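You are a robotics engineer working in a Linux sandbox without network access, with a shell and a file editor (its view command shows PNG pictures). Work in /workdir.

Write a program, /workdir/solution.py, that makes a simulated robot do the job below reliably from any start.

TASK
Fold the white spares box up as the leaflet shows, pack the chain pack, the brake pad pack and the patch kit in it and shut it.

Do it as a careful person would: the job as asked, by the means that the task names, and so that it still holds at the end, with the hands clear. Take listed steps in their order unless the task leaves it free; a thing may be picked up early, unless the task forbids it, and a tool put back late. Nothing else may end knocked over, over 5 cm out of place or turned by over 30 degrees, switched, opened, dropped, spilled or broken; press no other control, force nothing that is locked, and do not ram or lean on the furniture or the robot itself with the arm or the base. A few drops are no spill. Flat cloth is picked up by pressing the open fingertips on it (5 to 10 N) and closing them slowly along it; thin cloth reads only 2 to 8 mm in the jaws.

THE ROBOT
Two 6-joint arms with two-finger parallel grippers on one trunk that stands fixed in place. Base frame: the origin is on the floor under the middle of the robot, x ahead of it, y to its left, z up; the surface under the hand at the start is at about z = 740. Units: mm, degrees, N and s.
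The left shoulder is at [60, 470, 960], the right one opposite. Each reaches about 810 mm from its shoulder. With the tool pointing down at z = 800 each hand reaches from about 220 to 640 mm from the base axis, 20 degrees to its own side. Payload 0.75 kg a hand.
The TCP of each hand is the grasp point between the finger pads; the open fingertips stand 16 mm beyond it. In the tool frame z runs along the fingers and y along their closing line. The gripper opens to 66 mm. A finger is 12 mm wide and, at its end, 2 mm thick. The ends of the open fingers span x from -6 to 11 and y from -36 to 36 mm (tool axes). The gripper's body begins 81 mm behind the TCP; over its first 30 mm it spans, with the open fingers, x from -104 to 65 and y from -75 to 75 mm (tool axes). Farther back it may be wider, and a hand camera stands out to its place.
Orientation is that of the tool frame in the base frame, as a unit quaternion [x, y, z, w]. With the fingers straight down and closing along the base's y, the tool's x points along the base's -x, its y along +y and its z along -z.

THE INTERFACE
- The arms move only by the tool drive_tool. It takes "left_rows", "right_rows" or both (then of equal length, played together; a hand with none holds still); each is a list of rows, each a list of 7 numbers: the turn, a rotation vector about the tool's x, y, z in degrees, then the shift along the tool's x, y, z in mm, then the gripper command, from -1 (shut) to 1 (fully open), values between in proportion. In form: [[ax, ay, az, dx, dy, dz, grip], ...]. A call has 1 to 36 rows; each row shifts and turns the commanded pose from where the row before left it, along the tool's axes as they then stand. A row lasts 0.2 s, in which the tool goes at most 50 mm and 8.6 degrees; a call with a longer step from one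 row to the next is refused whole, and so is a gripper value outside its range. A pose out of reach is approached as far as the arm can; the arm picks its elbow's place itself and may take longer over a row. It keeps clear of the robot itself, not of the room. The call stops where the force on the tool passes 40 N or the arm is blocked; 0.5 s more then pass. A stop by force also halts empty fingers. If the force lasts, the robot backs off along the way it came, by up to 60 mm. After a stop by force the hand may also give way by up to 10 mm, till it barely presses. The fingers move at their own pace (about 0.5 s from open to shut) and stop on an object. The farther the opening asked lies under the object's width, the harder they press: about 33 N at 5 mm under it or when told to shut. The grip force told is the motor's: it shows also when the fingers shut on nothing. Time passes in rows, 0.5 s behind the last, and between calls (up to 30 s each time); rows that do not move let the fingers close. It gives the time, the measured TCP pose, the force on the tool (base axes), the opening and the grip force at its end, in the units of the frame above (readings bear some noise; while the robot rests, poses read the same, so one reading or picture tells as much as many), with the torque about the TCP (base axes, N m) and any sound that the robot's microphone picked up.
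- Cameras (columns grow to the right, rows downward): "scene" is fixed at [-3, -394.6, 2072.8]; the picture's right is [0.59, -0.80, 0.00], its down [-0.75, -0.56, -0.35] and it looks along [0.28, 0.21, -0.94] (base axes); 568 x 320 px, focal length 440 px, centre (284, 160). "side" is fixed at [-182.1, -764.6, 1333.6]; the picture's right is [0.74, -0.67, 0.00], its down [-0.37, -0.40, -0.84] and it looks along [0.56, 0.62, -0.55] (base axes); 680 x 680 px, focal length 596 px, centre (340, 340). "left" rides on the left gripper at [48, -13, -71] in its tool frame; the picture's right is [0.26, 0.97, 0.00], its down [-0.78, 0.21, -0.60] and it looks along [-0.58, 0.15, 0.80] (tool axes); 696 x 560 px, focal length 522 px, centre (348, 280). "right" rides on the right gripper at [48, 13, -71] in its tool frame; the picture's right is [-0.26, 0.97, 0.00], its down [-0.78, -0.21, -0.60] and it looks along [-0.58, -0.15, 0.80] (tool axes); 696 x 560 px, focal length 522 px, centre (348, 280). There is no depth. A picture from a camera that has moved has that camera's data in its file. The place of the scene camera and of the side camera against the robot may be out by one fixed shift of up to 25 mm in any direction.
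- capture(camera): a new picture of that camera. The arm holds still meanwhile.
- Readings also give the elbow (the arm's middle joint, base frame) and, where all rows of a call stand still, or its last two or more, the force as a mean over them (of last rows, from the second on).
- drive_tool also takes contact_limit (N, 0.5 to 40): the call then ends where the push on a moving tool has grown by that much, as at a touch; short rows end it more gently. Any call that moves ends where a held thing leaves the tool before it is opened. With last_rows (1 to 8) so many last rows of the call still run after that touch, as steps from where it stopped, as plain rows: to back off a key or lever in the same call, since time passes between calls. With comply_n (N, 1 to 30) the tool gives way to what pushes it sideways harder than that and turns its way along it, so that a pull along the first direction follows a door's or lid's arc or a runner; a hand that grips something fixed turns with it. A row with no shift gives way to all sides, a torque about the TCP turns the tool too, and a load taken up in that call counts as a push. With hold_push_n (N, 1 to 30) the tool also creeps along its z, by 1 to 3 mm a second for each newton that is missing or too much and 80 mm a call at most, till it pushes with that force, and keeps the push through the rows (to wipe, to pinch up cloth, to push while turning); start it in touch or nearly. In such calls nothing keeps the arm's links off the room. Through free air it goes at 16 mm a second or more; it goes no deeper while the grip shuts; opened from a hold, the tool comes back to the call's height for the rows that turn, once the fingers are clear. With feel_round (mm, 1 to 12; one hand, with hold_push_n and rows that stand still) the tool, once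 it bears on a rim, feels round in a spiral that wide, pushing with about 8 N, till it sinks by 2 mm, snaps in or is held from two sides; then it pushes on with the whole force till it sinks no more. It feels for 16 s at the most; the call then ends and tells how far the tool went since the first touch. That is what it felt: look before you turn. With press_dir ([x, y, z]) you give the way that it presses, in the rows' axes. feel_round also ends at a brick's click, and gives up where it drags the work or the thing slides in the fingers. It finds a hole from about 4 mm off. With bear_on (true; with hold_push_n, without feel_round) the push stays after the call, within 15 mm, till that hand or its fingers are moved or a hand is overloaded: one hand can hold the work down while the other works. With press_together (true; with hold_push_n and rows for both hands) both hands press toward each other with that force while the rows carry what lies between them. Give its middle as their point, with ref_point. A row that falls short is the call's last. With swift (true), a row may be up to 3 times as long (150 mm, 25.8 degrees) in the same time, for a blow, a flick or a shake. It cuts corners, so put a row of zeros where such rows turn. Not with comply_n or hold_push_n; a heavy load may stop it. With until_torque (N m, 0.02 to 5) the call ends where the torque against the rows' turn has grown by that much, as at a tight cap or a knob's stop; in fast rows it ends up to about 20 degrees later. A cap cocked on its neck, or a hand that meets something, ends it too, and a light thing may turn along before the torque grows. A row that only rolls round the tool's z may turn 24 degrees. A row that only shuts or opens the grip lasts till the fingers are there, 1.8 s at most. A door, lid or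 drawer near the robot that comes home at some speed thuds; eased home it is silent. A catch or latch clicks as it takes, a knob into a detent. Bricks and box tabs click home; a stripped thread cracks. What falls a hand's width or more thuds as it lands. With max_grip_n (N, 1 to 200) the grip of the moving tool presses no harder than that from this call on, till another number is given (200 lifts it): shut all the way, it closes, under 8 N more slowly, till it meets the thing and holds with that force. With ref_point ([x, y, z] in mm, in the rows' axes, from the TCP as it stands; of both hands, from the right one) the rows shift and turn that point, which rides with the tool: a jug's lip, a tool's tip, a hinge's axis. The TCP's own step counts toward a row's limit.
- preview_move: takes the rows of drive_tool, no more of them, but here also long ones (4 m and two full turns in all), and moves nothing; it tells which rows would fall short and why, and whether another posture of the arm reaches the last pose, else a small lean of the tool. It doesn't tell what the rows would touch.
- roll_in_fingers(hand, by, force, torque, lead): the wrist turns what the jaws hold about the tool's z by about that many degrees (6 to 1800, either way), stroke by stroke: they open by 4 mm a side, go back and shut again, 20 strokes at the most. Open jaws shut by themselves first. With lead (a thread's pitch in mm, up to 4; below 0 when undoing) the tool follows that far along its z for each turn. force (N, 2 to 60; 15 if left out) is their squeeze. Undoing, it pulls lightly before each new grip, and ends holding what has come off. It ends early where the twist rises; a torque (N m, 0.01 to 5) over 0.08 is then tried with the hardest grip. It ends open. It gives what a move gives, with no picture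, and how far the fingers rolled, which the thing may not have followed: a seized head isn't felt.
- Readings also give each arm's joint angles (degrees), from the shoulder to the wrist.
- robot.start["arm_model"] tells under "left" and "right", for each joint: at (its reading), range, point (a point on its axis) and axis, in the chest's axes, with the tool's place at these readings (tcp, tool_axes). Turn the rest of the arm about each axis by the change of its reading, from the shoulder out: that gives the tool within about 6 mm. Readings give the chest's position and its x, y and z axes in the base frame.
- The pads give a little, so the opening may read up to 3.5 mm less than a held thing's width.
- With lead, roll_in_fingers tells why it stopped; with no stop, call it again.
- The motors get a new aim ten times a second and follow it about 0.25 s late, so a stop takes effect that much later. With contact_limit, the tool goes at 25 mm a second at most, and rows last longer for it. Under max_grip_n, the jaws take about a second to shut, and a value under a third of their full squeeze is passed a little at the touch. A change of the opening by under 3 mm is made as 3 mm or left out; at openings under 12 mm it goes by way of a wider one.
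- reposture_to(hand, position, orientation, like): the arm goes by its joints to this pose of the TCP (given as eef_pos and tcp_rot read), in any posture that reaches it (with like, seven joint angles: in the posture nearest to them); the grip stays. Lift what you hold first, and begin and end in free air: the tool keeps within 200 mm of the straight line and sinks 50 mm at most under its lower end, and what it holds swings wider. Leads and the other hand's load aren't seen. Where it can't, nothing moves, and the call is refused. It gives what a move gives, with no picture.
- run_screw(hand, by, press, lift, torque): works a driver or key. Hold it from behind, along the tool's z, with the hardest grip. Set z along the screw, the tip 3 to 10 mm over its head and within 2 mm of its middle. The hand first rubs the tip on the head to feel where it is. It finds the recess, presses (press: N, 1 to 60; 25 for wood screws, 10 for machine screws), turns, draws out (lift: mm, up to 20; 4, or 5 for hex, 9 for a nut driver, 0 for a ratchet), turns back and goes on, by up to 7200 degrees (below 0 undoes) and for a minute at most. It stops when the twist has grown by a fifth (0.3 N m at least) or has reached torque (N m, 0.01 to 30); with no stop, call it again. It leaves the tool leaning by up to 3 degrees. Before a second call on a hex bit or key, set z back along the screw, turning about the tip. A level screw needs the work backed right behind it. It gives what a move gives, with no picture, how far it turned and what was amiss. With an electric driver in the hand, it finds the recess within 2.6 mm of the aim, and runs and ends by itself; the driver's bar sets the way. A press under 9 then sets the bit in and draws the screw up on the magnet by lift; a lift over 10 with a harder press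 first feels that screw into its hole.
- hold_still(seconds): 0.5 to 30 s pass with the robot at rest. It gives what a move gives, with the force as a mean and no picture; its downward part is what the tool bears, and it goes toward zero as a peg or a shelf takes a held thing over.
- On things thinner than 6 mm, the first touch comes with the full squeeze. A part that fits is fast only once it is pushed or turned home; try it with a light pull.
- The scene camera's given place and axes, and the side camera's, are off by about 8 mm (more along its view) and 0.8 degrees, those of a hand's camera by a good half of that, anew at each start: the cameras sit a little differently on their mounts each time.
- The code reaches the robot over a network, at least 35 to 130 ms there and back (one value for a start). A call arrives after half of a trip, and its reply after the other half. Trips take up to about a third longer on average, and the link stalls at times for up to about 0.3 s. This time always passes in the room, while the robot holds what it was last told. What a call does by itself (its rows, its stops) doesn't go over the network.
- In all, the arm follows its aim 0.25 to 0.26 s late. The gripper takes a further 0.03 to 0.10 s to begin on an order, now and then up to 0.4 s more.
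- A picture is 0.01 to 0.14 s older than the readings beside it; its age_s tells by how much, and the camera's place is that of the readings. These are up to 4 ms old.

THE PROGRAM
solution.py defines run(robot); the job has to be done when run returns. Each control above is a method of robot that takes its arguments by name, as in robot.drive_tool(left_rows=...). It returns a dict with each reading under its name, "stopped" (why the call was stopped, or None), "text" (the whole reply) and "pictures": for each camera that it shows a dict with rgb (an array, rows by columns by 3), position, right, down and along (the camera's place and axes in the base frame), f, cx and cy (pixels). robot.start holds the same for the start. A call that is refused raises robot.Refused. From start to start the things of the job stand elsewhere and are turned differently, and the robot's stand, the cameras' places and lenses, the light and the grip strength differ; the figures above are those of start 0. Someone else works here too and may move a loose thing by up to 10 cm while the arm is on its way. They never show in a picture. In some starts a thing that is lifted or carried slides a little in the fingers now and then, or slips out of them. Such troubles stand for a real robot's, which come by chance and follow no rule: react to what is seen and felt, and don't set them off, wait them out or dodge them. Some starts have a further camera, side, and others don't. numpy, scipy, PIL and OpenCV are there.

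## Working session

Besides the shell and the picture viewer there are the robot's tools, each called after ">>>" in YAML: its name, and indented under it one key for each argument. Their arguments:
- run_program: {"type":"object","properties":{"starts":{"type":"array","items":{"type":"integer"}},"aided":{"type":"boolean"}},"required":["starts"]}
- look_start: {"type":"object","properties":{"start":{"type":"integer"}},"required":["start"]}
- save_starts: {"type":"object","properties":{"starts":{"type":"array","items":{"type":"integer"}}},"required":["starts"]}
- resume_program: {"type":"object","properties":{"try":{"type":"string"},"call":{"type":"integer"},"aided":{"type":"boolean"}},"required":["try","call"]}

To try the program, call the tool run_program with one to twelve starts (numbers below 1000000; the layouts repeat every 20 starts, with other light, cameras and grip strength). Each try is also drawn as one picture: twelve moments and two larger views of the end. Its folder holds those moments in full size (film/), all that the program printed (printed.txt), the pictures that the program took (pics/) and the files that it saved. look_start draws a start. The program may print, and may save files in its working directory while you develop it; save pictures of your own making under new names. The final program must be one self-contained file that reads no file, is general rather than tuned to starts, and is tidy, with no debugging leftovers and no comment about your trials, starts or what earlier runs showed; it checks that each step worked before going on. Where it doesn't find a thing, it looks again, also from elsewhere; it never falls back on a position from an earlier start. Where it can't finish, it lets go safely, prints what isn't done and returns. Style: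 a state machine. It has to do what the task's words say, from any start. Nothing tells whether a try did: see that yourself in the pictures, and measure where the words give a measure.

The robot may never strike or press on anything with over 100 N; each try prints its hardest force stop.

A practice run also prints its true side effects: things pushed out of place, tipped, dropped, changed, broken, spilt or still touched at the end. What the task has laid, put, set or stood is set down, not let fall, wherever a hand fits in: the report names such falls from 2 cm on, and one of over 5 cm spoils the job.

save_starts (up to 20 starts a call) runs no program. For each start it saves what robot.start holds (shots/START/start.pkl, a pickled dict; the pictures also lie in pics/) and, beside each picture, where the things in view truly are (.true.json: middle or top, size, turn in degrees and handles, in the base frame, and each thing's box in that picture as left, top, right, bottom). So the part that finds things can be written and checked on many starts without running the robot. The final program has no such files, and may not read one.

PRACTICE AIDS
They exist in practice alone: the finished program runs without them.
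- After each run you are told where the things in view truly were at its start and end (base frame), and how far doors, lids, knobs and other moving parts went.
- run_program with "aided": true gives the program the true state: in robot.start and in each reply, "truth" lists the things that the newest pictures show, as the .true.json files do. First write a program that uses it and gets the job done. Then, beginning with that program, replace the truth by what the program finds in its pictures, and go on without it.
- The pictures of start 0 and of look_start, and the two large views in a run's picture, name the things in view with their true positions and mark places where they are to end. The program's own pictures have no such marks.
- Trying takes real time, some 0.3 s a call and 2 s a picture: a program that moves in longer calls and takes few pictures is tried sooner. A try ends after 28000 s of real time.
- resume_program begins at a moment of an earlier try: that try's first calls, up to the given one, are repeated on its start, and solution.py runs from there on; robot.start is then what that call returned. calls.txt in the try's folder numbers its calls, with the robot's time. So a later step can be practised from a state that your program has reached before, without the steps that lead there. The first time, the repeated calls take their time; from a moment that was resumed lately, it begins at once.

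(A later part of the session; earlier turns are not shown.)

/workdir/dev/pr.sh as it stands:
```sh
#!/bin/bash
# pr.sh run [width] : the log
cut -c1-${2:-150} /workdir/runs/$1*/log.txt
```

>>> run_program:
  starts: [7,8,9,10]
  aided: true

```text
start 7: the program ran to its end; ended at 1600 s after 729 calls; force stops 0; side effects: spare patches is still touched; picture: runs/088_start7/film.png
truly, at the start (base frame, mm): white spares box middle [358.0, -241.0, 741.0], turned -179.0 degrees; chain pack middle [481.0, 70.0, 759.0], turned -110.0 degrees; white spares box inside top [358.0, -243.0, 743.0], turned -179.0 degrees; brake pad pack middle [400.0, 103.0, 758.0], turned -114.0 degrees; patch kit middle [321.0, 134.0, 758.0], turned -117.0 degrees; spares board middle [400.0, 103.0, 744.0], turned -112.0 degrees; white spares box inner wall middle [355.0, -74.0, 741.0], turned to -0.0 degrees (shut 90.0, open 0.0); white spares box wall top middle [356.0, -103.0, 741.0], turned to -0.0 degrees (shut 90.0, open 0.0); white spares box front wall middle [356.0, -133.0, 741.0], turned to -0.0 degrees (shut 90.0, open 0.0); white spares box right front ear middle [233.0, -136.0, 741.0], turned to -0.0 degrees (shut 90.0, open 0.0); white spares box left front ear middle [479.0, -132.0, 741.0], turned to -0.0 degrees (shut 90.0, open 0.0); white spares box right side middle [235.0, -243.0, 741.0], turned to 0.0 degrees (shut 90.0, open 0.0); white spares box right back ear middle [236.0, -351.0, 741.0], turned to 0.0 degrees (shut 90.0, open 0.0); white spares box back wall middle [359.0, -350.0, 741.0], turned to -0.0 degrees (shut 90.0, open 0.0); white spares box left side middle [481.0, -239.0, 741.0], turned to 0.0 degrees (shut 90.0, open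 0.0); white spares box left back ear middle [482.0, -347.0, 741.0], turned to 0.0 degrees (shut 90.0, open 0.0)
truly, at the end (base frame, mm): white spares box middle [346.0, -124.0, 741.0], turned 178.0 degrees; chain pack middle [403.0, -127.0, 753.0], turned -91.0 degrees; white spares box inside top [346.0, -125.0, 743.0], turned 178.0 degrees; brake pad pack middle [297.0, -116.0, 752.0], turned -91.0 degrees; patch kit middle [320.0, 135.0, 758.0], turned -117.0 degrees; spares board middle [400.0, 103.0, 744.0], turned -112.0 degrees; white spares box lid flap middle [337.0, -349.0, 898.0], turned to 77.0 degrees (shut 90.0, open 0.0); white spares box front wall middle [349.0, -42.0, 768.0], turned to 89.5 degrees (shut 90.0, open 0.0); white spares box right front ear middle [282.0, -43.0, 769.0], turned to 89.6 degrees (shut 90.0, open 0.0); white spares box wall top middle [349.0, -45.0, 795.0], turned to 83.2 degrees (shut 90.0, open 0.0); white spares box inner wall middle [349.0, -49.0, 769.0], turned to 95.9 degrees (shut 90.0, open 0.0); white spares box right lid wing middle [248.0, -287.0, 845.0], turned to 92.0 degrees (shut 90.0, open 0.0); white spares box lid middle [339.0, -302.0, 828.0], turned to 0.0 degrees (shut 90.0, open 0.0); white spares box left front ear middle [416.0, -48.0, 768.0], turned to 89.6 degrees (shut 90.0, open 0.0); white spares box left lid wing middle [430.0, -295.0, 845.0], turned to 92.9 degrees (shut 90.0, open 0.0); white spares box right side middle [249.0, -120.0, 768.0], turned to 89.0 degrees (shut 90.0, open 0.0)
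truly, parts that move: white spares box inner wall turns from 90 (shut) to 0 (open) degrees: -0 at the start, -1.3 to 103 on the way, 95.9 at the end; white spares box wall top turns from 90 (shut) to 0 (open) degrees: -0 at the start, -0.1 to 133.6 on the way, 83.2 at the end; white spares box front wall turns from 90 (shut) to 0 (open) degrees: -0 at the start, -3.6 to 90.5 on the way, 89.5 at the end; white spares box right front ear turns from 90 (shut) to 0 (open) degrees: -0 at the start, -23.8 to 151.2 on the way, 89.6 at the end; white spares box left front ear turns from 90 (shut) to 0 (open) degrees: -0 at the start, -27.9 to 150.2 on the way, 89.6 at the end; white spares box right side turns from 90 (shut) to 0 (open) degrees: 0 at the start, 0 to 146.4 on the way, 89 at the end; white spares box right back ear turns from 90 (shut) to 0 (open) degrees: 0 at the start, -24 to 158.3 on the way, 93.3 at the end; white spares box back wall turns from 90 (shut) to 0 (open) degrees: -0 at the start, -0.8 to 90.6 on the way, 41.6 at the end

start 8: the program ran to its end; ended at 1389 s after 599 calls; force stops 0; side effects: none; picture: runs/088_start8/film.png
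truly, at the start (base frame, mm): white spares box middle [397.0, -220.0, 741.0], turned 176.0 degrees; chain pack middle [465.0, 96.0, 759.0], turned -95.0 degrees; white spares box inside top [397.0, -221.0, 743.0], turned 176.0 degrees; brake pad pack middle [377.0, 106.0, 758.0], turned -98.0 degrees; patch kit middle [293.0, 116.0, 758.0], turned -102.0 degrees; white spares box right front ear middle [281.0, -105.0, 741.0], turned to -0.0 degrees (shut 90.0, open 0.0); white spares box front wall middle [404.0, -112.0, 741.0], turned to -0.0 degrees (shut 90.0, open 0.0); white spares box right side middle [274.0, -212.0, 741.0], turned to 0.0 degrees (shut 90.0, open 0.0); white spares box wall top middle [406.0, -82.0, 741.0], turned to -0.0 degrees (shut 90.0, open 0.0); white spares box inner wall middle [408.0, -52.0, 741.0], turned to -0.0 degrees (shut 90.0, open 0.0); spares board middle [377.0, 106.0, 744.0], turned -96.0 degrees; white spares box right back ear middle [268.0, -319.0, 741.0], turned to 0.0 degrees (shut 90.0, open 0.0); white spares box back wall middle [390.0, -328.0, 741.0], turned to -0.0 degrees (shut 90.0, open 0.0); white spares box left front ear middle [527.0, -120.0, 741.0], turned to -0.0 degrees (shut 90.0, open 0.0); white spares box left side middle [520.0, -227.0, 741.0], turned to 0.0 degrees (shut 90.0, open 0.0); white spares box left back ear middle [513.0, -335.0, 741.0], turned to 0.0 degrees (shut 90.0, open 0.0)
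truly, at the end (base frame, mm): white spares box middle [351.0, -122.0, 741.0], turned 178.0 degrees; chain pack middle [412.0, -127.0, 753.0], turned -94.0 degrees; white spares box inside top [351.0, -124.0, 743.0], turned 178.0 degrees; brake pad pack middle [300.0, -116.0, 752.0], turned -91.0 degrees; patch kit middle [355.0, -117.0, 752.0], turned -93.0 degrees; white spares box back wall middle [348.0, -205.0, 768.0], turned to 87.8 degrees (shut 90.0, open 0.0); white spares box right back ear middle [281.0, -197.0, 768.0], turned to 90.4 degrees (shut 90.0, open 0.0); white spares box left back ear middle [415.0, -203.0, 768.0], turned to 90.6 degrees (shut 90.0, open 0.0); spares board middle [377.0, 106.0, 744.0], turned -96.0 degrees; white spares box lid middle [351.0, -129.0, 793.0], turned to 93.2 degrees (shut 90.0, open 0.0); white spares box right lid wing middle [261.0, -122.0, 773.0], turned to 96.1 degrees (shut 90.0, open 0.0); white spares box right side middle [255.0, -118.0, 768.0], turned to 89.6 degrees (shut 90.0, open 0.0); white spares box wall top middle [355.0, -43.0, 795.0], turned to 84.2 degrees (shut 90.0, open 0.0); white spares box left lid wing middle [442.0, -130.0, 773.0], turned to 92.5 degrees (shut 90.0, open 0.0); white spares box left side middle [448.0, -126.0, 768.0], turned to 89.6 degrees (shut 90.0, open 0.0); white spares box right front ear middle [287.0, -41.0, 768.0], turned to 89.6 degrees (shut 90.0, open 0.0)
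truly, parts that move: white spares box right front ear turns from 90 (shut) to 0 (open) degrees: -0 at the start, -27.9 to 150.5 on the way, 89.6 at the end; white spares box front wall turns from 90 (shut) to 0 (open) degrees: -0 at the start, -1.8 to 90.5 on the way, 89.5 at the end; white spares box right side turns from 90 (shut) to 0 (open) degrees: 0 at the start, 0 to 148.2 on the way, 89.6 at the end; white spares box wall top turns from 90 (shut) to 0 (open) degrees: -0 at the start, -0.1 to 133.4 on the way, 84.2 at the end; white spares box inner wall turns from 90 (shut) to 0 (open) degrees: -0 at the start, -0.1 to 108.4 on the way, 95 at the end; white spares box right back ear turns from 90 (shut) to 0 (open) degrees: 0 at the start, -28.2 to 157.4 on the way, 90.4 at the end; white spares box back wall turns from 90 (shut) to 0 (open) degrees: -0 at the start, -1.3 to 90.5 on the way, 87.8 at the end; white spares box left front ear turns from 90 (shut) to 0 (open) degrees: -0 at the start, -23 to 149.7 on the way, 89.6 at the end
The box is folded, packed and shut.

start 9: the program ran to its end; ended at 1352 s after 546 calls; force stops 0; side effects: none; picture: runs/088_start9/film.png
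truly, at the start (base frame, mm): white spares box middle [362.0, -261.0, 741.0], turned -177.0 degrees; chain pack middle [453.0, 101.0, 759.0], turned -79.0 degrees; white spares box inside top [362.0, -262.0, 743.0], turned -177.0 degrees; brake pad pack middle [366.0, 85.0, 758.0], turned -82.0 degrees; patch kit middle [282.0, 71.0, 758.0], turned -85.0 degrees; white spares box front wall middle [355.0, -153.0, 741.0], turned to -0.0 degrees (shut 90.0, open 0.0); white spares box wall top middle [353.0, -123.0, 741.0], turned to -0.0 degrees (shut 90.0, open 0.0); white spares box inner wall middle [352.0, -93.0, 741.0], turned to -0.0 degrees (shut 90.0, open 0.0); white spares box left side middle [485.0, -253.0, 741.0], turned to 0.0 degrees (shut 90.0, open 0.0); white spares box right side middle [239.0, -268.0, 741.0], turned to 0.0 degrees (shut 90.0, open 0.0); white spares box left front ear middle [478.0, -146.0, 741.0], turned to -0.0 degrees (shut 90.0, open 0.0); white spares box right front ear middle [232.0, -161.0, 741.0], turned to -0.0 degrees (shut 90.0, open 0.0); spares board middle [366.0, 85.0, 744.0], turned -80.0 degrees; white spares box back wall middle [368.0, -369.0, 741.0], turned to -0.0 degrees (shut 90.0, open 0.0); white spares box left back ear middle [491.0, -361.0, 741.0], turned to 0.0 degrees (shut 90.0, open 0.0); white spares box right back ear middle [245.0, -375.0, 741.0], turned to 0.0 degrees (shut 90.0, open 0.0)
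truly, at the end (base frame, mm): white spares box middle [347.0, -125.0, 741.0], turned 177.0 degrees; chain pack middle [403.0, -130.0, 753.0], turned -94.0 degrees; white spares box inside top [347.0, -127.0, 743.0], turned 177.0 degrees; brake pad pack middle [296.0, -115.0, 752.0], turned -91.0 degrees; patch kit middle [347.0, -118.0, 752.0], turned -93.0 degrees; white spares box back wall middle [343.0, -208.0, 768.0], turned to 87.7 degrees (shut 90.0, open 0.0); white spares box right back ear middle [276.0, -200.0, 768.0], turned to 89.5 degrees (shut 90.0, open 0.0); white spares box left back ear middle [410.0, -207.0, 768.0], turned to 89.5 degrees (shut 90.0, open 0.0); spares board middle [366.0, 85.0, 744.0], turned -80.0 degrees; white spares box lid middle [347.0, -132.0, 793.0], turned to 93.4 degrees (shut 90.0, open 0.0); white spares box right lid wing middle [256.0, -125.0, 772.0], turned to 91.3 degrees (shut 90.0, open 0.0); white spares box right side middle [251.0, -120.0, 768.0], turned to 89.7 degrees (shut 90.0, open 0.0); white spares box wall top middle [351.0, -47.0, 795.0], turned to 83.8 degrees (shut 90.0, open 0.0); white spares box left lid wing middle [438.0, -134.0, 772.0], turned to 91.2 degrees (shut 90.0, open 0.0); white spares box right front ear middle [284.0, -44.0, 768.0], turned to 89.6 degrees (shut 90.0, open 0.0); white spares box left side middle [444.0, -131.0, 768.0], turned to 89.6 degrees (shut 90.0, open 0.0)
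truly, parts that move: white spares box front wall turns from 90 (shut) to 0 (open) degrees: -0 at the start, -2.2 to 90.6 on the way, 89.5 at the end; white spares box wall top turns from 90 (shut) to 0 (open) degrees: -0 at the start, -0.1 to 143.5 on the way, 83.8 at the end; white spares box inner wall turns from 90 (shut) to 0 (open) degrees: -0 at the start, -0 to 107 on the way, 95.4 at the end; white spares box left side turns from 90 (shut) to 0 (open) degrees: 0 at the start, 0 to 148.2 on the way, 89.6 at the end; white spares box right side turns from 90 (shut) to 0 (open) degrees: 0 at the start, 0 to 146.3 on the way, 89.7 at the end; white spares box left front ear turns from 90 (shut) to 0 (open) degrees: -0 at the start, -27.8 to 150.3 on the way, 89.6 at the end; white spares box right front ear turns from 90 (shut) to 0 (open) degrees: -0 at the start, -23.6 to 150.5 on the way, 89.6 at the end; white spares box back wall turns from 90 (shut) to 0 (open) degrees: -0 at the start, -0.7 to 90.5 on the way, 87.7 at the end
The box is folded, packed and shut.

start 10: the program ran to its end; ended at 1461 s after 597 calls; force stops 0; side effects: none; picture: runs/088_start10/film.png
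truly, at the start (base frame, mm): white spares box middle [368.0, -241.0, 741.0], turned -161.0 degrees; chain pack middle [449.0, 78.0, 759.0], turned -106.0 degrees; white spares box inside top [368.0, -242.0, 743.0], turned -161.0 degrees; brake pad pack middle [365.0, 105.0, 758.0], turned -109.0 degrees; patch kit middle [284.0, 130.0, 758.0], turned -113.0 degrees; spares board middle [365.0, 105.0, 744.0], turned -107.0 degrees; white spares box front wall middle [333.0, -138.0, 741.0], turned to -0.0 degrees (shut 90.0, open 0.0); white spares box inner wall middle [314.0, -82.0, 741.0], turned to -0.0 degrees (shut 90.0, open 0.0); white spares box wall top middle [323.0, -110.0, 741.0], turned to -0.0 degrees (shut 90.0, open 0.0); white spares box right front ear middle [217.0, -178.0, 741.0], turned to -0.0 degrees (shut 90.0, open 0.0); white spares box left front ear middle [450.0, -100.0, 741.0], turned to -0.0 degrees (shut 90.0, open 0.0); white spares box right side middle [251.0, -280.0, 741.0], turned to 0.0 degrees (shut 90.0, open 0.0); white spares box left side middle [484.0, -201.0, 741.0], turned to 0.0 degrees (shut 90.0, open 0.0); white spares box back wall middle [402.0, -343.0, 741.0], turned to -0.0 degrees (shut 90.0, open 0.0); white spares box right back ear middle [286.0, -382.0, 741.0], turned to 0.0 degrees (shut 90.0, open 0.0); white spares box left back ear middle [519.0, -303.0, 741.0], turned to 0.0 degrees (shut 90.0, open 0.0)
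truly, at the end (base frame, mm): white spares box middle [349.0, -132.0, 741.0], turned 178.0 degrees; chain pack middle [405.0, -133.0, 753.0], turned -94.0 degrees; white spares box inside top [349.0, -134.0, 743.0], turned 178.0 degrees; brake pad pack middle [297.0, -122.0, 752.0], turned -90.0 degrees; patch kit middle [350.0, -124.0, 752.0], turned -93.0 degrees; white spares box back wall middle [346.0, -215.0, 768.0], turned to 87.8 degrees (shut 90.0, open 0.0); white spares box right back ear middle [279.0, -208.0, 768.0], turned to 89.7 degrees (shut 90.0, open 0.0); spares board middle [365.0, 105.0, 744.0], turned -107.0 degrees; white spares box left back ear middle [413.0, -214.0, 768.0], turned to 89.6 degrees (shut 90.0, open 0.0); white spares box lid middle [349.0, -139.0, 791.0], turned to 94.6 degrees (shut 90.0, open 0.0); white spares box right lid wing middle [260.0, -133.0, 771.0], turned to 97.7 degrees (shut 90.0, open 0.0); white spares box right side middle [253.0, -128.0, 768.0], turned to 89.7 degrees (shut 90.0, open 0.0); white spares box wall top middle [353.0, -54.0, 795.0], turned to 84.0 degrees (shut 90.0, open 0.0); white spares box left lid wing middle [441.0, -141.0, 771.0], turned to 91.5 degrees (shut 90.0, open 0.0); white spares box left side middle [446.0, -136.0, 768.0], turned to 89.9 degrees (shut 90.0, open 0.0); white spares box right front ear middle [285.0, -51.0, 768.0], turned to 89.6 degrees (shut 90.0, open 0.0)
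truly, parts that move: white spares box front wall turns from 90 (shut) to 0 (open) degrees: -0 at the start, -1.4 to 90.5 on the way, 89.5 at the end; white spares box inner wall turns from 90 (shut) to 0 (open) degrees: -0 at the start, -0 to 108.8 on the way, 95.2 at the end; white spares box wall top turns from 90 (shut) to 0 (open) degrees: -0 at the start, -0.1 to 139 on the way, 84 at the end; white spares box right front ear turns from 90 (shut) to 0 (open) degrees: -0 at the start, -19.8 to 149.9 on the way, 89.6 at the end; white spares box left front ear turns from 90 (shut) to 0 (open) degrees: -0 at the start, -40.9 to 149.6 on the way, 89.6 at the end; white spares box right side turns from 90 (shut) to 0 (open) degrees: 0 at the start, 0 to 144.9 on the way, 89.7 at the end; white spares box left side turns from 90 (shut) to 0 (open) degrees: 0 at the start, 0 to 151.6 on the way, 89.9 at the end; white spares box back wall turns from 90 (shut) to 0 (open) degrees: -0 at the start, -1 to 90.6 on the way, 87.8 at the end
The box is folded, packed and shut.
```

```bash
cd /workdir/dev; ./pr.sh 088_start7 170 | tail -32; cat ../runs/088_start7/printed.txt | tail; cat g_pack.py b_wpacks.py
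```

```text
379 thumb FW  > FW=7  s-3F19 7/g44/N0/A-10/F16
388 thumb FW  > x=388 y=-141 yaw=-21 FW=26  s-2F17 (slip) 26/g43/N0/A-8/F-1
397 thumb FW  > FW=59  s12F15 116/g20/N0/A-16/F16
405 fold_ FW  > x=382 FW=93  a41 pk160 156/g23/N1/A-39/F5
413 carry  > x=390 yaw=2 
423 thumb NW  > x=395 y=-137 NW=24  s3F23 55/g47/N6/A-8/F20
432 thumb NW  > NW=54  s2F29 (slip) 104/g32/N0/A-18/F3
440 fold_ NW  > x=401 NW=92  a38 pk160 155/g20/N0/A-36/F10
== flap @442 t=1034
449 thumb flap  > flap=6  s1F18 6/g42/N0/A-8/F17
458 thumb flap  > y=-132 flap=30  s0F17 65/g49/N6/A-8/F24
467 thumb flap  > flap=67  s12F24 132/g17/N0/A-20/F19
475 carry  > x=383 y=-137 
483 fold_ flap  > flap=77  a47 pk132 131/g35/N0/A-45/F19
== lid @485 t=1130
491 carry  > x=345 y=-128 yaw=-2 |
510 lift_  > back=20 
519 raise  > back=42  91,13,77/y-128 [-2.  0.]
521  >  |
== packs @525 t=1248
537  > y=-124 | chl0.95 [6. 2. 0.] -0 chl1.08 [5. 3. 0.] -0 g51.9N3 !! the chain pack is not squarely between the fingers
552  >  | chl1.00 [5. 2. 0.] -0 chl1.10 [5. 3. 0.] -0 g53.9N0 !! the chain pack is not squarely between the fingers
582  >  | chl0.97 [5. 4. 0.] -0 chl1.14 [4. 4. 0.] -0 err [ 1.9 -1.6  0.7] g51.6 chr0.89 [6. 3. 0.] -0 brl1.23 [5. 3. 0.] 0 brl1.33 [5. 2. 0.] 0 g48.1N1 !! the brake pad 
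597  >  | brl1.27 [5. 3. 0.] 0 brl1.34 [6. 3. 0.] 0 g48.1N0 !! the brake pad pack is not squarely between the fingers
612  >  | brl1.27 [4. 4. 0.] 0 brl1.33 [5. 4. 0.] 0 g49.9N0 !! the brake pad pack is not squarely between the fingers
627  >  | brl1.26 [5. 4. 0.] 0 brl1.34 [5. 4. 0.] 0 g47.8N2 !! the brake pad pack is not squarely between the fingers
642  >  | brl1.27 [5. 4. 0.] 0 brl1.33 [5. 3. 0.] 0 g48.1N1 !! the brake pad pack is not squarely between the fingers
657  >  | brl1.28 [5. 4. 0.] 1 brl1.29 [6. 4. 0.] 1 g48.7N0 !! the brake pad pack is not squarely between the fingers
687  >  | brl1.28 [5. 4. 0.] -0 brl1.34 [5. 4. 0.] -0 err [ 2.5 -1.1  1.6] g47.0 brr1.18 [7. 3. 0.] -0 pal0.87 [5. 5. 0.] 0 pal1.21 [5. 4. 0.] -1 g36.0N0 !! the patch kit
702  >  | pal1.18 [6. 4. 0.] 0 pal1.20 [6. 4. 0.] 0 g36.0N1 !! the patch kit is not squarely between the fingers
717  >  | pal1.20 [4. 4. 0.] 0 pal1.18 [5. 4. 0.] 0 g39.1N0 !! the patch kit is not squarely between the fingers
x=346 y=-124 yaw=-2 inner=96 rim=83 front=90 NFE=90 FFE=90 NS=89 NBE=93 back=42 FS=90 FBE=92 NW=92 flap=77 FW=93 pal1.20 [4. 3. 0.] 0 pal1.20 [5. 3. 0.] 0 g42.3N0 !! the 


# ---------------------------------------------------------------- packing

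BERTHS = {"chain pack": (54, 0), "brake pad pack": (-56, 8), "patch kit": (-2, 8)}
GRIP_DEPTH, GENTLE = 11, 12
OVER_WALLS = BENCH + 110        # with the fingertips this high, a held pack passes over the box's walls
GOOD_FIT = 0.66


def gripping(pack, tilt, gap, toward, **options):
    """The left hand across a pack's width, leaning along it toward this side, its larger camera underneath."""
    along = pack.R[:, 0] * np.sign(pack.R[:, 0] @ toward)
    return Pose(pack.foot + (pack.size[2] - GRIP_DEPTH) * EZ, frame(-along * sin(tilt) - EZ * cos(tilt), np.cross(EZ, along)),
                gap, **options)


class Packing:
    """Finding the packs and moving them with the left hand, while the right one looks on."""

    def __init__(self, lookout):
        self.lookout, self.body, self.sight, self.arm = lookout, lookout.body, lookout.sight, lookout.arms["left"]

    def in_box_frame(self, points):
        return ((points - self.sight.box.origin) @ self.sight.box.R)[..., :2]

    def seen_in(self, view, name):
        spot = spot_pack(view, name)
        if spot is None:
            return None
        within = (abs(self.in_box_frame(spot)) < (HALF_U, HALF_V)).all()
        pack = fit_pack(view, name, spot, (FLOOR,) if within else (BOARD, BENCH))
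        t = self.body.robot.things.get(name) #dev
        if t and (within or pack.score > .5): log(f'{name[:2]}{view.camera[0]}{pack.score:.2f}', (pack.foot - vec(*t['centre'][:2], t['foot_top_z'][0])).round(), f"{wrap(2 * (pack.yaw - t['yaw'])) / 2:.0f}") #dev
        return pack if pack.score > GOOD_FIT else None

    def look_from(self, pose):
        self.body.travel("left", pose, SAFE)
        return self.sight.view("left")

    def find(self, name):
        """Looks for a pack with the scene camera and then closely, from several sides if need be."""
        spot = spot_pack(self.sight.view("scene"), name)
        spots = [] if spot is None else [(spot, turn) for turn in (0, 40, -40)]
        spots += [(vec(x, y, BOARD + 70), 0) for y in (100, 260, -80) for x in (430, 310)]
        for spot, turn in spots:
            guess = Pack(name, vec(*spot[:2], BOARD), 90 + turn)
            pose = gripping(guess, 25, FULL_GAP, EY).shifted((spot[2] - BOARD + 110) * EZ)
            if self.arm.follow([pose]) is not None:
                pack = self.seen_in(self.look_from(pose), name)
                if pack:
                    return pack
        raise Setback(f"the {name} is not to be seen")

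    def setting_down(self, name, tilt):
        """The hand's pose at a berth. Next to a side wall the pack is tipped, to keep the outer finger off the wall."""
        box, size, (u, v) = self.sight.box, PACKS[name], BERTHS[name]
        level = gripping(Pack(name, box.at(u, v, CARD), box["yaw"] + 90), tilt, size[1], box.v)
        side = np.sign(u) * (abs(u) > 40)
        edge, turn = box.at(u - side * size[1] / 2, v, CARD), rot(box.v, -15 * side)
        return Pose(edge + turn @ (level.tip() - edge), turn @ level.R, size[1], grip=0)

    def pick(self, name):
        """Takes a pack in the way that suits its berth. Returns the hand's pose and its tilt."""
        pack = self.find(name)
        for _ in range(3):
            gap, toward = min(FULL_GAP, pack.size[1] + 18), unit(SHOULDER["left"] - pack.foot) + EY
            tilt = min((22, 28), key=lambda t: t + sum(self.arm.strain([pose.shifted(80 * EZ), pose]) for pose in (
                gripping(pack, t, gap, toward), self.setting_down(name, t))))
            above = gripping(pack, tilt, gap, toward).shifted(80 * EZ)
            again = self.seen_in(self.look_from(above), name) or self.find(name)
            moved, pack = np.linalg.norm(again.foot - pack.foot), again
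            if moved < 20:
                break
        pose = gripping(pack, tilt, gap, toward, pace=10)
        self.body.move("left", pose.shifted(25 * EZ), pose)
        self.body.work("left", Pose(pose.tip(), pose.R, gap, grip=0), max_grip_n=GENTLE)
        self.check_grip(name)
        return Pose(pose.tip(), pose.R, pack.size[1], grip=0), tilt

    def holds(self, name):
        return -5 < self.arm.gap - PACKS[name][1] < 3 and self.arm.squeeze > 3

    def check_grip(self, name):
        if not self.holds(name):
            log(f'g{self.arm.gap:.1f}N{self.arm.squeeze:.0f}') #dev
            raise Setback(f"the {name} is not squarely between the fingers")

    def hover(self, name, pose):
        self.body.travel("left", pose.shifted((OVER_WALLS - pose.tip()[2]) * EZ), OVER_WALLS)
        self.check_grip(name)

    def set_down(self, down):
        self.body.move("left", down.shifted(68 * EZ), down.shifted(22 * EZ, 12))
        self.body.work("left", down.shifted(-0.5 * EZ, 6))
        log('err', self.sight.box.R.T @ (self.arm.pose().tip() - down.tip()), f'g{self.arm.gap:.1f}') #dev
        released = Pose(down.tip(), down.R, down.gap + 5, grip=down.gap + 5)
        self.body.work("left", released, released)
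        self.sight.stirred(1.5, 0.7)
        self.body.move("left", backed_off(released, 20, 8), backed_off(released, 20).shifted(70 * EZ))

    def pack(self, name):
        """Puts a pack in its berth, or back where it lay if the box isn't where it should be."""
        taken, tilt = self.pick(name)
        try:
            self.body.work("left", taken.shifted((OVER_WALLS - taken.tip()[2]) * EZ, 15))
            self.check_grip(name)
            self.hover(name, self.setting_down(name, tilt))
            self.sight.stirred(2, 1)
            if not self.sight.look("right"):
                raise Setback("the box is not where it was")
            self.set_down(self.setting_down(name, tilt))
        except (Setback, self.body.robot.Refused):
            if self.holds(name):
                self.arm.aim = Pose(self.arm.aim.tip(), self.arm.aim.R, taken.gap, grip=0)
                self.hover(name, taken)
                self.set_down(taken)
            raise

    def lies_well(self, pack):
        """Whether a pack lies on the box's floor, clear of the walls where the wings and the flap will come."""
        corners = self.in_box_frame(pack.corners())
        return bool((corners > (-88, -77)).all() and (corners < (88, 69)).all())

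    def packed(self, name):
        """Whether either hand's camera shows this pack well placed in the box."""
        box = self.sight.box
        pack = self.seen_in(self.sight.view("right"), name)
        if not pack or not self.lies_well(pack):
            above = Pose(box.at(0, 0, 165), frame(-box.v * sin(28) - EZ * cos(28), -box.u), FULL_GAP)
            pack = self.seen_in(self.look_from(above), name)
        return bool(pack) and self.lies_well(pack)


# ---------------------------------------------------------------- finding the packs

PACKS = {"chain pack": vec(105, 52, 20), "patch kit": vec(75, 36, 19), "brake pad pack": vec(70, 48, 18)}
BOARD, FLOOR = BENCH + 9, BENCH + CARD


class Pack:
    """A pack that lies flat: the middle of its underside, and the direction of its length."""

    def __init__(self, name, foot, yaw, score=0.0):
        self.name, self.size, self.foot, self.yaw, self.score = name, PACKS[name], foot, yaw, score
        self.R = rot(EZ, yaw)

    def corners(self):
        return self.foot + cuboid((-0.5, 0.5), (-0.5, 0.5), (0, 1)) * self.size @ self.R.T

    def outline(self, eye):
        """Points on the edges seen from the eye, the way out of the pack at each, and which lie on its silhouette."""
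        points, outward, rim = [], [], []
        for axis, side in ((0, 1), (0, -1), (1, 1), (1, -1)):
            out, along = side * self.R[:, axis], self.R[:, 1 - axis]
            line = self.foot + out * self.size[axis] / 2 + along * self.size[1 - axis] * np.linspace(-0.44, 0.44, 10)[:, None]
            face_shows = unit(eye - line[5]) @ out > 0.12
            for height in (self.size[2], 0)[:1 + face_shows]:
                points += list(line + height * EZ)
                outward += [out] * len(line)
                rim += [height == 0 or not face_shows] * len(line)
        return np.array(points), np.array(outward), np.array(rim)


def tint(view, name):
    """How much each pixel has this pack's colour (0 to 1), and the picture in logarithms."""
    logs = cv2.GaussianBlur(np.log(view.rgb + 12), (0, 0), 0.8)
    r, g, b = np.moveaxis(logs, 2, 0)
    lead = {"chain pack": np.minimum(b - r, 2 * (b - g) + 0.05) - 0.04, "patch kit": g - np.maximum(r, b) - 0.12,
            "brake pad pack": r - g - 1.5 * np.maximum(g - b, 0) - 0.06}[name]
    return np.clip(lead / 0.3, 0, 1) * (view.hidden == 0), logs


def spot_pack(view, name):
    """Where on the bench this pack's colour is thickest, or None."""
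    grid = cuboid(np.arange(170, 720, 3.0), np.arange(-560, 560, 3.0), (BOARD + 12,))
    share = np.nan_to_num(sample(tint(view, name)[0], view.project(grid)))
    rows = len(np.unique(grid[:, 0]))
    share = cv2.GaussianBlur(share.reshape(rows, -1), (0, 0), PACKS[name][0] / 12).ravel()
    return grid[share.argmax()] if share.max() > 0.04 else None


def fit_pack(view, name, spot, levels):
    """The pack near this spot whose edges and colour fit the picture best, lying at one of these levels."""
    colour, logs = tint(view, name)
    layers = np.dstack([logs, colour])
    layers[view.hidden > 0] = np.nan

    def best(pack, step, steps, turns):
        blurred = np.pad(cv2.GaussianBlur(layers, (0, 0), 0.4 * step * view.f / np.linalg.norm(spot - view.position)),
                         ((1, 1), (1, 1), (0, 0)), constant_values=np.nan)
        shifts = cuboid(*[step * np.arange(-steps, steps + 1)] * 2, (0,))
        found = []
        for turn in turns:
            points, outward, rim = Pack(name, pack.foot, pack.yaw + turn).outline(view.position)
            pixels = (view.project(points + side * outward + shifts[:, None]).astype(int) + 1 for side in (-step - 0.3, step + 0.3))
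            within, without = (blurred[p[..., 1].clip(0, blurred.shape[0] - 1), p[..., 0].clip(0, blurred.shape[1] - 1)] for p in pixels)
            edge = np.tanh(2 * np.linalg.norm((within - without)[..., :3], axis=2))
            scores = np.nan_to_num(edge + 0.5 * within[..., 3] - without[..., 3] * rim, nan=0.3).mean(1)
            found.append(Pack(name, pack.foot + shifts[scores.argmax()], pack.yaw + turn, scores.max()))
        return max(found, key=lambda p: p.score)

    def at_level(pack, level):
        ray = pack.foot + pack.size[2] * EZ - view.position
        return Pack(name, pack.foot + ray * (level - pack.foot[2]) / ray[2], pack.yaw)
    rough = best(Pack(name, vec(*spot[:2], levels[0]), 0), 3.0, int(PACKS[name][0] / 7.5), np.arange(0, 180, 6))
    closer = (best(at_level(rough, level), 1.3, 4, np.arange(-4.5, 5, 1.5)) for level in levels)
    return max((best(pack, 0.6, 2, (-0.8, 0, 0.8)) for pack in closer), key=lambda p: p.score)
```

View /workdir/runs/088_start7/film.png

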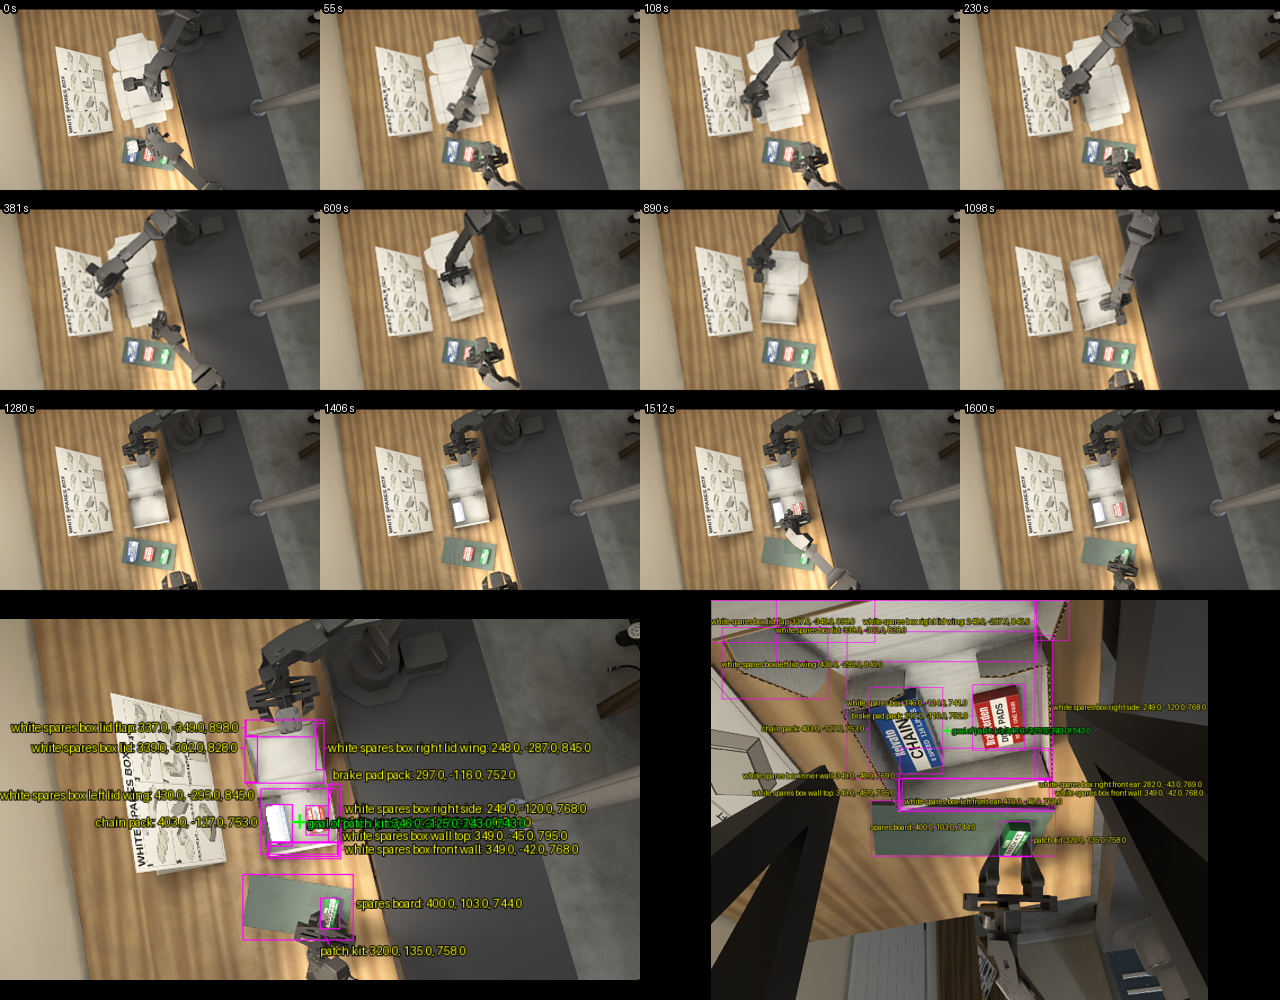

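```bash
cd /workdir/dev; cat c_motion.py
```

```text
# ---------------------------------------------------------------- moving the arms

STIFFNESS = vec(1.6, 4.6, 3.9, 0.8, 1.1, 0.75)              # N m for a degree of each joint
LAG_BAND = vec(0.3, 0.63, 0.47, 0.18, 0.16, 0.3)            # degrees by which friction holds a joint back
STAND_X, STAND_TOP = 176.0, 848.0                           # the robot's own stand, with a margin
BOARD_Y, PACK_TOP = -15.0, 769.0                            # the packs lie to the left of this
NO_PUSH = np.zeros(3)
GRIPPER_BODY = {hand: np.vstack(gripper_parts(hand, 0)[4:]) for hand in HANDS}


class Setback(Exception):
    """A step went wrong in a way that a new look and a new try may mend."""


class OutOfReach(Setback):
    """An arm can't get to where it is needed."""


class Pose:
    """A gripper pose, given by the place of one fingertip (finger -1 or 1) or of the point between them (0).

    `push` is the force that this point is to exert, `grip` the opening asked for where it isn't `gap`,
    and `pace` the millimetres of a row on the way here.
    """

    def __init__(self, tip, R, gap, finger=0, push=NO_PUSH, grip=None, pace=25.0):
        lever = R @ (TIP + EY * finger * gap / 2)
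        self.tcp, self.R, self.gap, self.pace = tip - lever, R, gap, pace
        self.wrench = np.r_[push, np.cross(lever, push)]
        self.grip = gap if grip is None else grip
        self.sudden = grip is not None

    def tip(self, finger=0):
        return self.tcp + self.R @ (TIP + EY * finger * self.gap / 2)

    def shifted(self, shift, pace=25.0):
        return Pose(self.tip() + shift, self.R, self.gap, grip=self.grip if self.sudden else None, pace=pace)

    def rows_from(self, start):
        turn = np.linalg.norm(to_rotvec(start.R.T @ self.R))
        return max(1, int(np.ceil(max(np.linalg.norm(self.tcp - start.tcp) / self.pace, turn / min(self.pace / 2, 6.5),
                                      np.linalg.norm((self.wrench - start.wrench)[:3]) / 6) - 1e-6)))

    def steps_from(self, start, count):
        turn = to_rotvec(start.R.T @ self.R)
        for t in np.arange(1, count + 1) / count:
            yield (start.tcp + (self.tcp - start.tcp) * t, start.R @ from_rotvec(turn * t),
                   start.wrench + (self.wrench - start.wrench) * t,
                   self.grip if self.sudden or start.sudden else start.grip + (self.grip - start.grip) * t)


def sag(hand, q):
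    """The degrees by which each joint has to be asked for more, for the arm's own weight."""
    p, R, points, axes = chain(hand, q)
    weights = ((points[2], 4.9, 2), (points[3], 3.7, 3), (p - 115 * R[:, 2], 4.9, 6))
    return sum(w * (np.cross(at - points, EZ) * axes).sum(1) * (np.arange(6) < joints)
               for at, w, joints in weights) / 1000 / STIFFNESS


class Arm:
    """One arm: what it reads, where it truly is and what it has been told."""

    def __init__(self, hand, readings):
        self.hand = hand
        self.offset, self.bias = np.zeros(6), np.zeros(6)
        self.read(readings)
        self.restart(self.read_pose)

    def read(self, readings):
        hand = self.hand
        self.read_pose = vec(*readings[hand + "_eef_pos"]), Rotation.from_quat(readings[hand + "_tcp_rot"]).as_matrix()
        self.read_q = np.delete(vec(*readings[hand + "_joint angles"]), 2)
        self.gap, self.squeeze = readings[hand + "_finger_gap"], readings[hand + "_grip_force"]
        self.force = vec(*readings[hand + "_wrist_force"])

    def restart(self, told):
        self.told = told
        self.aim, self.lag = self.pose(), np.zeros(6)

    @property
    def q(self):
        return self.read_q + self.offset

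    def pose(self):
        p, R = chain(self.hand, self.q)[:2]
        return Pose(p + R @ TIP, R, self.gap)

    def recalibrate(self, offset):
        """Takes new joint offsets; the pose last aimed at moves with them, since the arm doesn't."""
        (p0, R0), (p1, R1) = (chain(self.hand, self.read_q + o)[:2] for o in (self.offset, offset))
        self.aim.tcp, self.aim.R = self.aim.tcp + p1 - p0, R1 @ R0.T @ self.aim.R
        self.offset = offset.copy()

    def follow(self, poses, q=None):
        """The joint angles along these poses, or None where the arm can't go through them."""
        path = []
        for start, end in zip(poses[:1] + poses, poses):
            count = 1 + int(np.linalg.norm(to_rotvec(start.R.T @ end.R)) / 6)
            for tcp, R, _, _ in end.steps_from(start, count):
                q = joints_for(self.hand, tcp, R, q)
                if q is None or (path and abs(q - path[-1]).max() > 45):
                    return None
                parts = GRIPPER_BODY[self.hand] @ R.T + tcp
                floor = np.where(parts[:, 0] < STAND_X, STAND_TOP, np.where(parts[:, 1] > BOARD_Y, PACK_TOP + 6, BENCH + 4))
                if (parts[:, 2] < floor).any():
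                    return None
                path.append(q)

    def strain(self, poses):
        """How awkward these poses are: the wrist's travel, its nearness to its limits and the arm's stretch."""
        path = self.follow(poses)
        if path is None:
            return np.inf
        return (abs(np.diff(path[:, 3:], axis=0)).sum() / 3 + 8 * max(0, 15 - abs(path[:, 4]).min())
                + 3 * max(0, abs(path[:, [3, 5]]).max() - 150) + 3 * max(0, 45 - path[:, 2].min()))

    def rows(self, steps):
        """Rows of drive_tool for these steps, allowing for the joints' offsets, friction and give."""
        q, lag, (p, R), rows = self.q, self.lag, self.told, []
        moved = np.zeros(6)
        for tcp, axes, wrench, grip in steps:
            goal = joints_for(self.hand, tcp, axes, q)
            if goal is None:
                raise OutOfReach("a pose is out of reach")
            change = goal - q
            moved = np.where(change * moved > 0, moved, 0) + change
            lag = np.clip(lag + 4 * change, -LAG_BAND, LAG_BAND)
            give = jacobian(self.hand, goal).T @ (wrench * np.repeat((np.degrees(1), 1), 3)) / 1000 / STIFFNESS
            q = goal
            told_q = goal - self.offset + sag(self.hand, goal) + self.bias + lag + give
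            to_p, to_R = chain(self.hand, told_q)[:2]
            turn, shift = to_rotvec(R.T @ to_R), R.T @ (to_p - p)
            turn, shift = (a * min(1, most / max(np.linalg.norm(a), 1e-9)) for a, most in ((turn, 8.5), (shift, 49)))
            rows.append([float(a) for a in (*turn, *shift, np.clip(2 * grip / FULL_GAP - 1, -1, 1))])
            p, R = p + R @ shift, R @ from_rotvec(turn)
        return rows, ((p, R), told_q, lag, moved)

    def settle(self, plan, touching):
        """Notes what was told, and learns from where the arm came to rest in free air."""
        self.told, told_q, self.lag, moved = plan
        if not touching:
            LAGS.append((self.hand, self.q, told_q - self.read_q - sag(self.hand, self.q), moved, self.bias, self.force)) #dev
            lag = told_q - self.read_q - sag(self.hand, self.q) - self.bias
            surprise = np.where(abs(moved) > 1.0, 0.4 * (lag - self.lag), lag - lag.clip(-LAG_BAND, LAG_BAND))
            bias = np.clip(self.bias + surprise, -1.5, 1.5)
            self.lag, self.bias = np.clip(lag + self.bias - bias, -LAG_BAND, LAG_BAND), bias


class Body:
    """Both arms, and the calls that move them."""

    def __init__(self, robot):
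        self.robot = robot
        self.arms = {hand: Arm(hand, robot.start) for hand in HANDS}
        self.clicks = 0

    def note(self, reply):
        for arm in self.arms.values():
            arm.read(reply)
        self.clicks += sum(line.count("click") for line in reply["text"].split("\n") if "heard" in line)

    def dwell(self, seconds):
        self.note(self.robot.hold_still(seconds=seconds))

    def anchor(self, hand):
        """Tells an arm in free air to go where it is, so that its command is known."""
        arm = self.arms[hand]
        p, R = chain(hand, arm.read_q + sag(hand, arm.q))[:2]
        self.note(self.robot.reposture_to(hand=hand, position=p.tolist(), like=np.insert(arm.read_q, 2, 0).tolist(),
                                          orientation=Rotation.from_matrix(R).as_quat().tolist()))
        arm.restart((p, R))

    def play(self, steps, aims, touching, options):
        """Runs the steps in calls of drive_tool. Card that springs out of the fingers ends a call but not the move."""
        while any(steps.values()):
            plans = {hand: self.arms[hand].rows(steps[hand][:36]) for hand in steps}
            reply = self.robot.drive_tool(**{hand + "_rows": rows for hand, (rows, _) in plans.items()}, **options)
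            self.note(reply)
            done = 36
            if reply["stopped"] or "out of reach" in reply["text"]:
                for hand in steps:
                    self.arms[hand].restart(self.arms[hand].read_pose)
                slip = re.search(r"row (\d+).*left the tool", reply["stopped"] or "")
                if not slip or not touching:
                    log(*(l[:200] for l in reply["text"].split("\n") if "reach" in l)) #dev
                    raise Setback(reply["stopped"]) if reply["stopped"] else OutOfReach("a pose is out of reach")
                done = int(slip[1])
                log('(slip)') #dev
            else:
                for hand, (_, plan) in plans.items():
                    self.arms[hand].settle(plan, touching)
            steps = {hand: rest[done:] for hand, rest in steps.items()}
        for hand, aim in aims.items():
            self.arms[hand].aim = copy.copy(aim)

    def together(self, paths, touching=False, **options):
        """Moves the hands straight from pose to pose, in step."""
        steps, aims = {hand: [] for hand in paths}, {hand: self.arms[hand].aim for hand in paths}
        for poses in zip(*paths.values()):
            count = max(pose.rows_from(aims[hand]) for hand, pose in zip(paths, poses))
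            for hand, pose in zip(paths, poses):
                steps[hand] += pose.steps_from(aims[hand], count)
                aims[hand] = pose
        self.play(steps, aims, touching, options)

    def move(self, hand, *poses, **options):
        self.together({hand: poses}, **options)

    def work(self, hand, *poses, **options):
        """Moves in touch with something."""
        self.together({hand: poses}, touching=True, **options)

    def travel(self, hand, pose, height):
        """Goes to a pose by way of a height, turning the joints evenly in between."""
        arm = self.arms[hand]
        start, end = (p.shifted(EZ * max(0, height - p.tip()[2]), 35) for p in (arm.aim, pose))
        q0, q1 = arm.follow([start], arm.q), arm.follow([end])
        if q0 is None or q1 is None:
            raise OutOfReach("a pose is out of reach")
        way = [arm.aim, start]
        for t in np.linspace(0, 1, 2 + int(abs(q1 - q0).max() / 5))[1:]:
            p, R = chain(hand, (q0 + (q1 - q0) * t)[0])[:2]
            tip = p + R @ TIP
            way.append(Pose(np.r_[tip[:2], max(tip[2], height)], R, pose.gap, grip=pose.grip, pace=40))
        self.move(hand, *way[1:], pose)
```

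```bash
cd /workdir/dev; for s in 8 9 10; do ./pr.sh 088_start$s 230 | grep -n '!!\|<\|== packs\|err\|shut' ; echo; done; sed -n 545,560p ../runs/088_start7/calls.txt | cut -c1-200
```

```text
1:== sides @21 t=48 <12l NOFIT > <14l y-12 >
2:28 thumb FS  > x=395 y=-220 yaw=-4 FS=3  <23r y-11 > s1F17 3/g48/N0/A-5/F14
6:62 shove lid  >  | <59r NOFIT > !! the box is not where it was
27:272 thumb front  > y=-272 yaw=4 front=17  <267r rim-13 > s10F25 45,93,14/g51/N11/A-1/F21
59:== packs @524 t=1214
60:== shut @576 t=1287 chl1.00 [ 0. -3.  0.] -0 chl0.91 [ 0. -1.  0.] -0 err [0.9 1.3 1.5] g51.5 chr0.79 [ 3. -6.  0.] -1 brl1.35 [ 1. -4.  0.] -1 brl1.26 [ 2. -3.  0.] -1 err [ 1.2 -0.9  0.8] g46.8 brr1.12 [ 2. -3.  0.] -2 pal1.11 [
61:593 shut_  > y=-122 back=86 lid=93 flap=87 | 1:90,66,76/y-118  2:86,72,113/y-118 3:86,86,114/y-122 4:86,93,87/y-122 merits 323 205 215 193 251

22:222 lever  > rim=49 inner=6 | -0,93,16 <225lr rim-17 >
51:== packs @457 t=1142
52:484  >  | chl1.17 [-6.  3.  0.] 1 chl1.13 [-5.  1.  0.] 1 err [-0.2 -0.5 -0.5] g51.6 chr0.93 [-0. -0.  0.] 1 brl1.32 [-5.  4.  0.] 0 brl1.24 [-5.  1.  0.] 0 g48.0N1 !! the brake pad pack is not squarely between the fingers
53:== shut @523 t=1250 brl1.22 [-5.  2.  0.] 0 brl1.29 [-4.  2.  0.] 0 err [-2.3  1.1 -1.5] g47.2 brr1.19 [-1.  1.  0.] 0 pal0.91 [-4.  0.  0.] 0 pal1.11 [-5.  1.  0.] 0 err [-1.9 -0.  -0.1] g35.2 par1.07 [-1.  0.  0.] 1 chr0.93 [-1.
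54:540 shut_  > back=88 lid=93 flap=86 | 1:90,67,77/y-125  2:86,73,112/y-125 3:87,86,116/y-127 4:88,94,86/y-125 merits 312 194 195 204 231

13:122 pinch FS  > FFE=-19 FS=90 FBE=-19  152/g4/N7/A-32/F15 <124lr FBE+6 >
28:284 lever  > rim=82 | -0,139,18 <287lr rim-16 >
47:438 fold_ NW  > NW=96  a50 pk163 160/g26/N0/A-46/F9 <440lr NW-27 >
59:== packs @522 t=1276
60:== shut @572 t=1354 chl1.20 [1. 1. 0.] 0 chl1.18 [2. 1. 0.] 0 err [ 0.6  1.7 -0.9] g51.5 chr0.95 [2. 1. 0.] 0 brl1.17 [ 2. -1.  0.] -0 brl1.33 [ 2. -0.  0.] -0 err [ 1.3 -1.1  0.9] g47.0 brr1.16 [2. 1. 0.] 0 pal1.13 [ 1. -1.  0.] 
61:589 shut_  > y=-132 back=88 NBE=90 lid=95 flap=85 || 1:91,68,72/y-126  2:86,74,112/y-126 3:86,90,90/y-132 4:86,95,85/y-132 merits 261 170 184 185 295 <593lr back+6 flap-14 > <596lr flap-15 >

545 1289.1 s capture
546 1291.3 s drive_tool
547 1291.3 s capture
548 1293.4 s drive_tool
549 1294.3 s drive_tool
550 1295.9 s drive_tool
551 1296.7 s reposture_to
552 1297.4 s reposture_to
553 1304.8 s drive_tool
554 1304.9 s capture
555 1305.0 s capture
556 1306.3 s drive_tool
557 1306.4 s capture
558 1314.3 s drive_tool
559 1315.5 s drive_tool
560 1315.6 s capture
```

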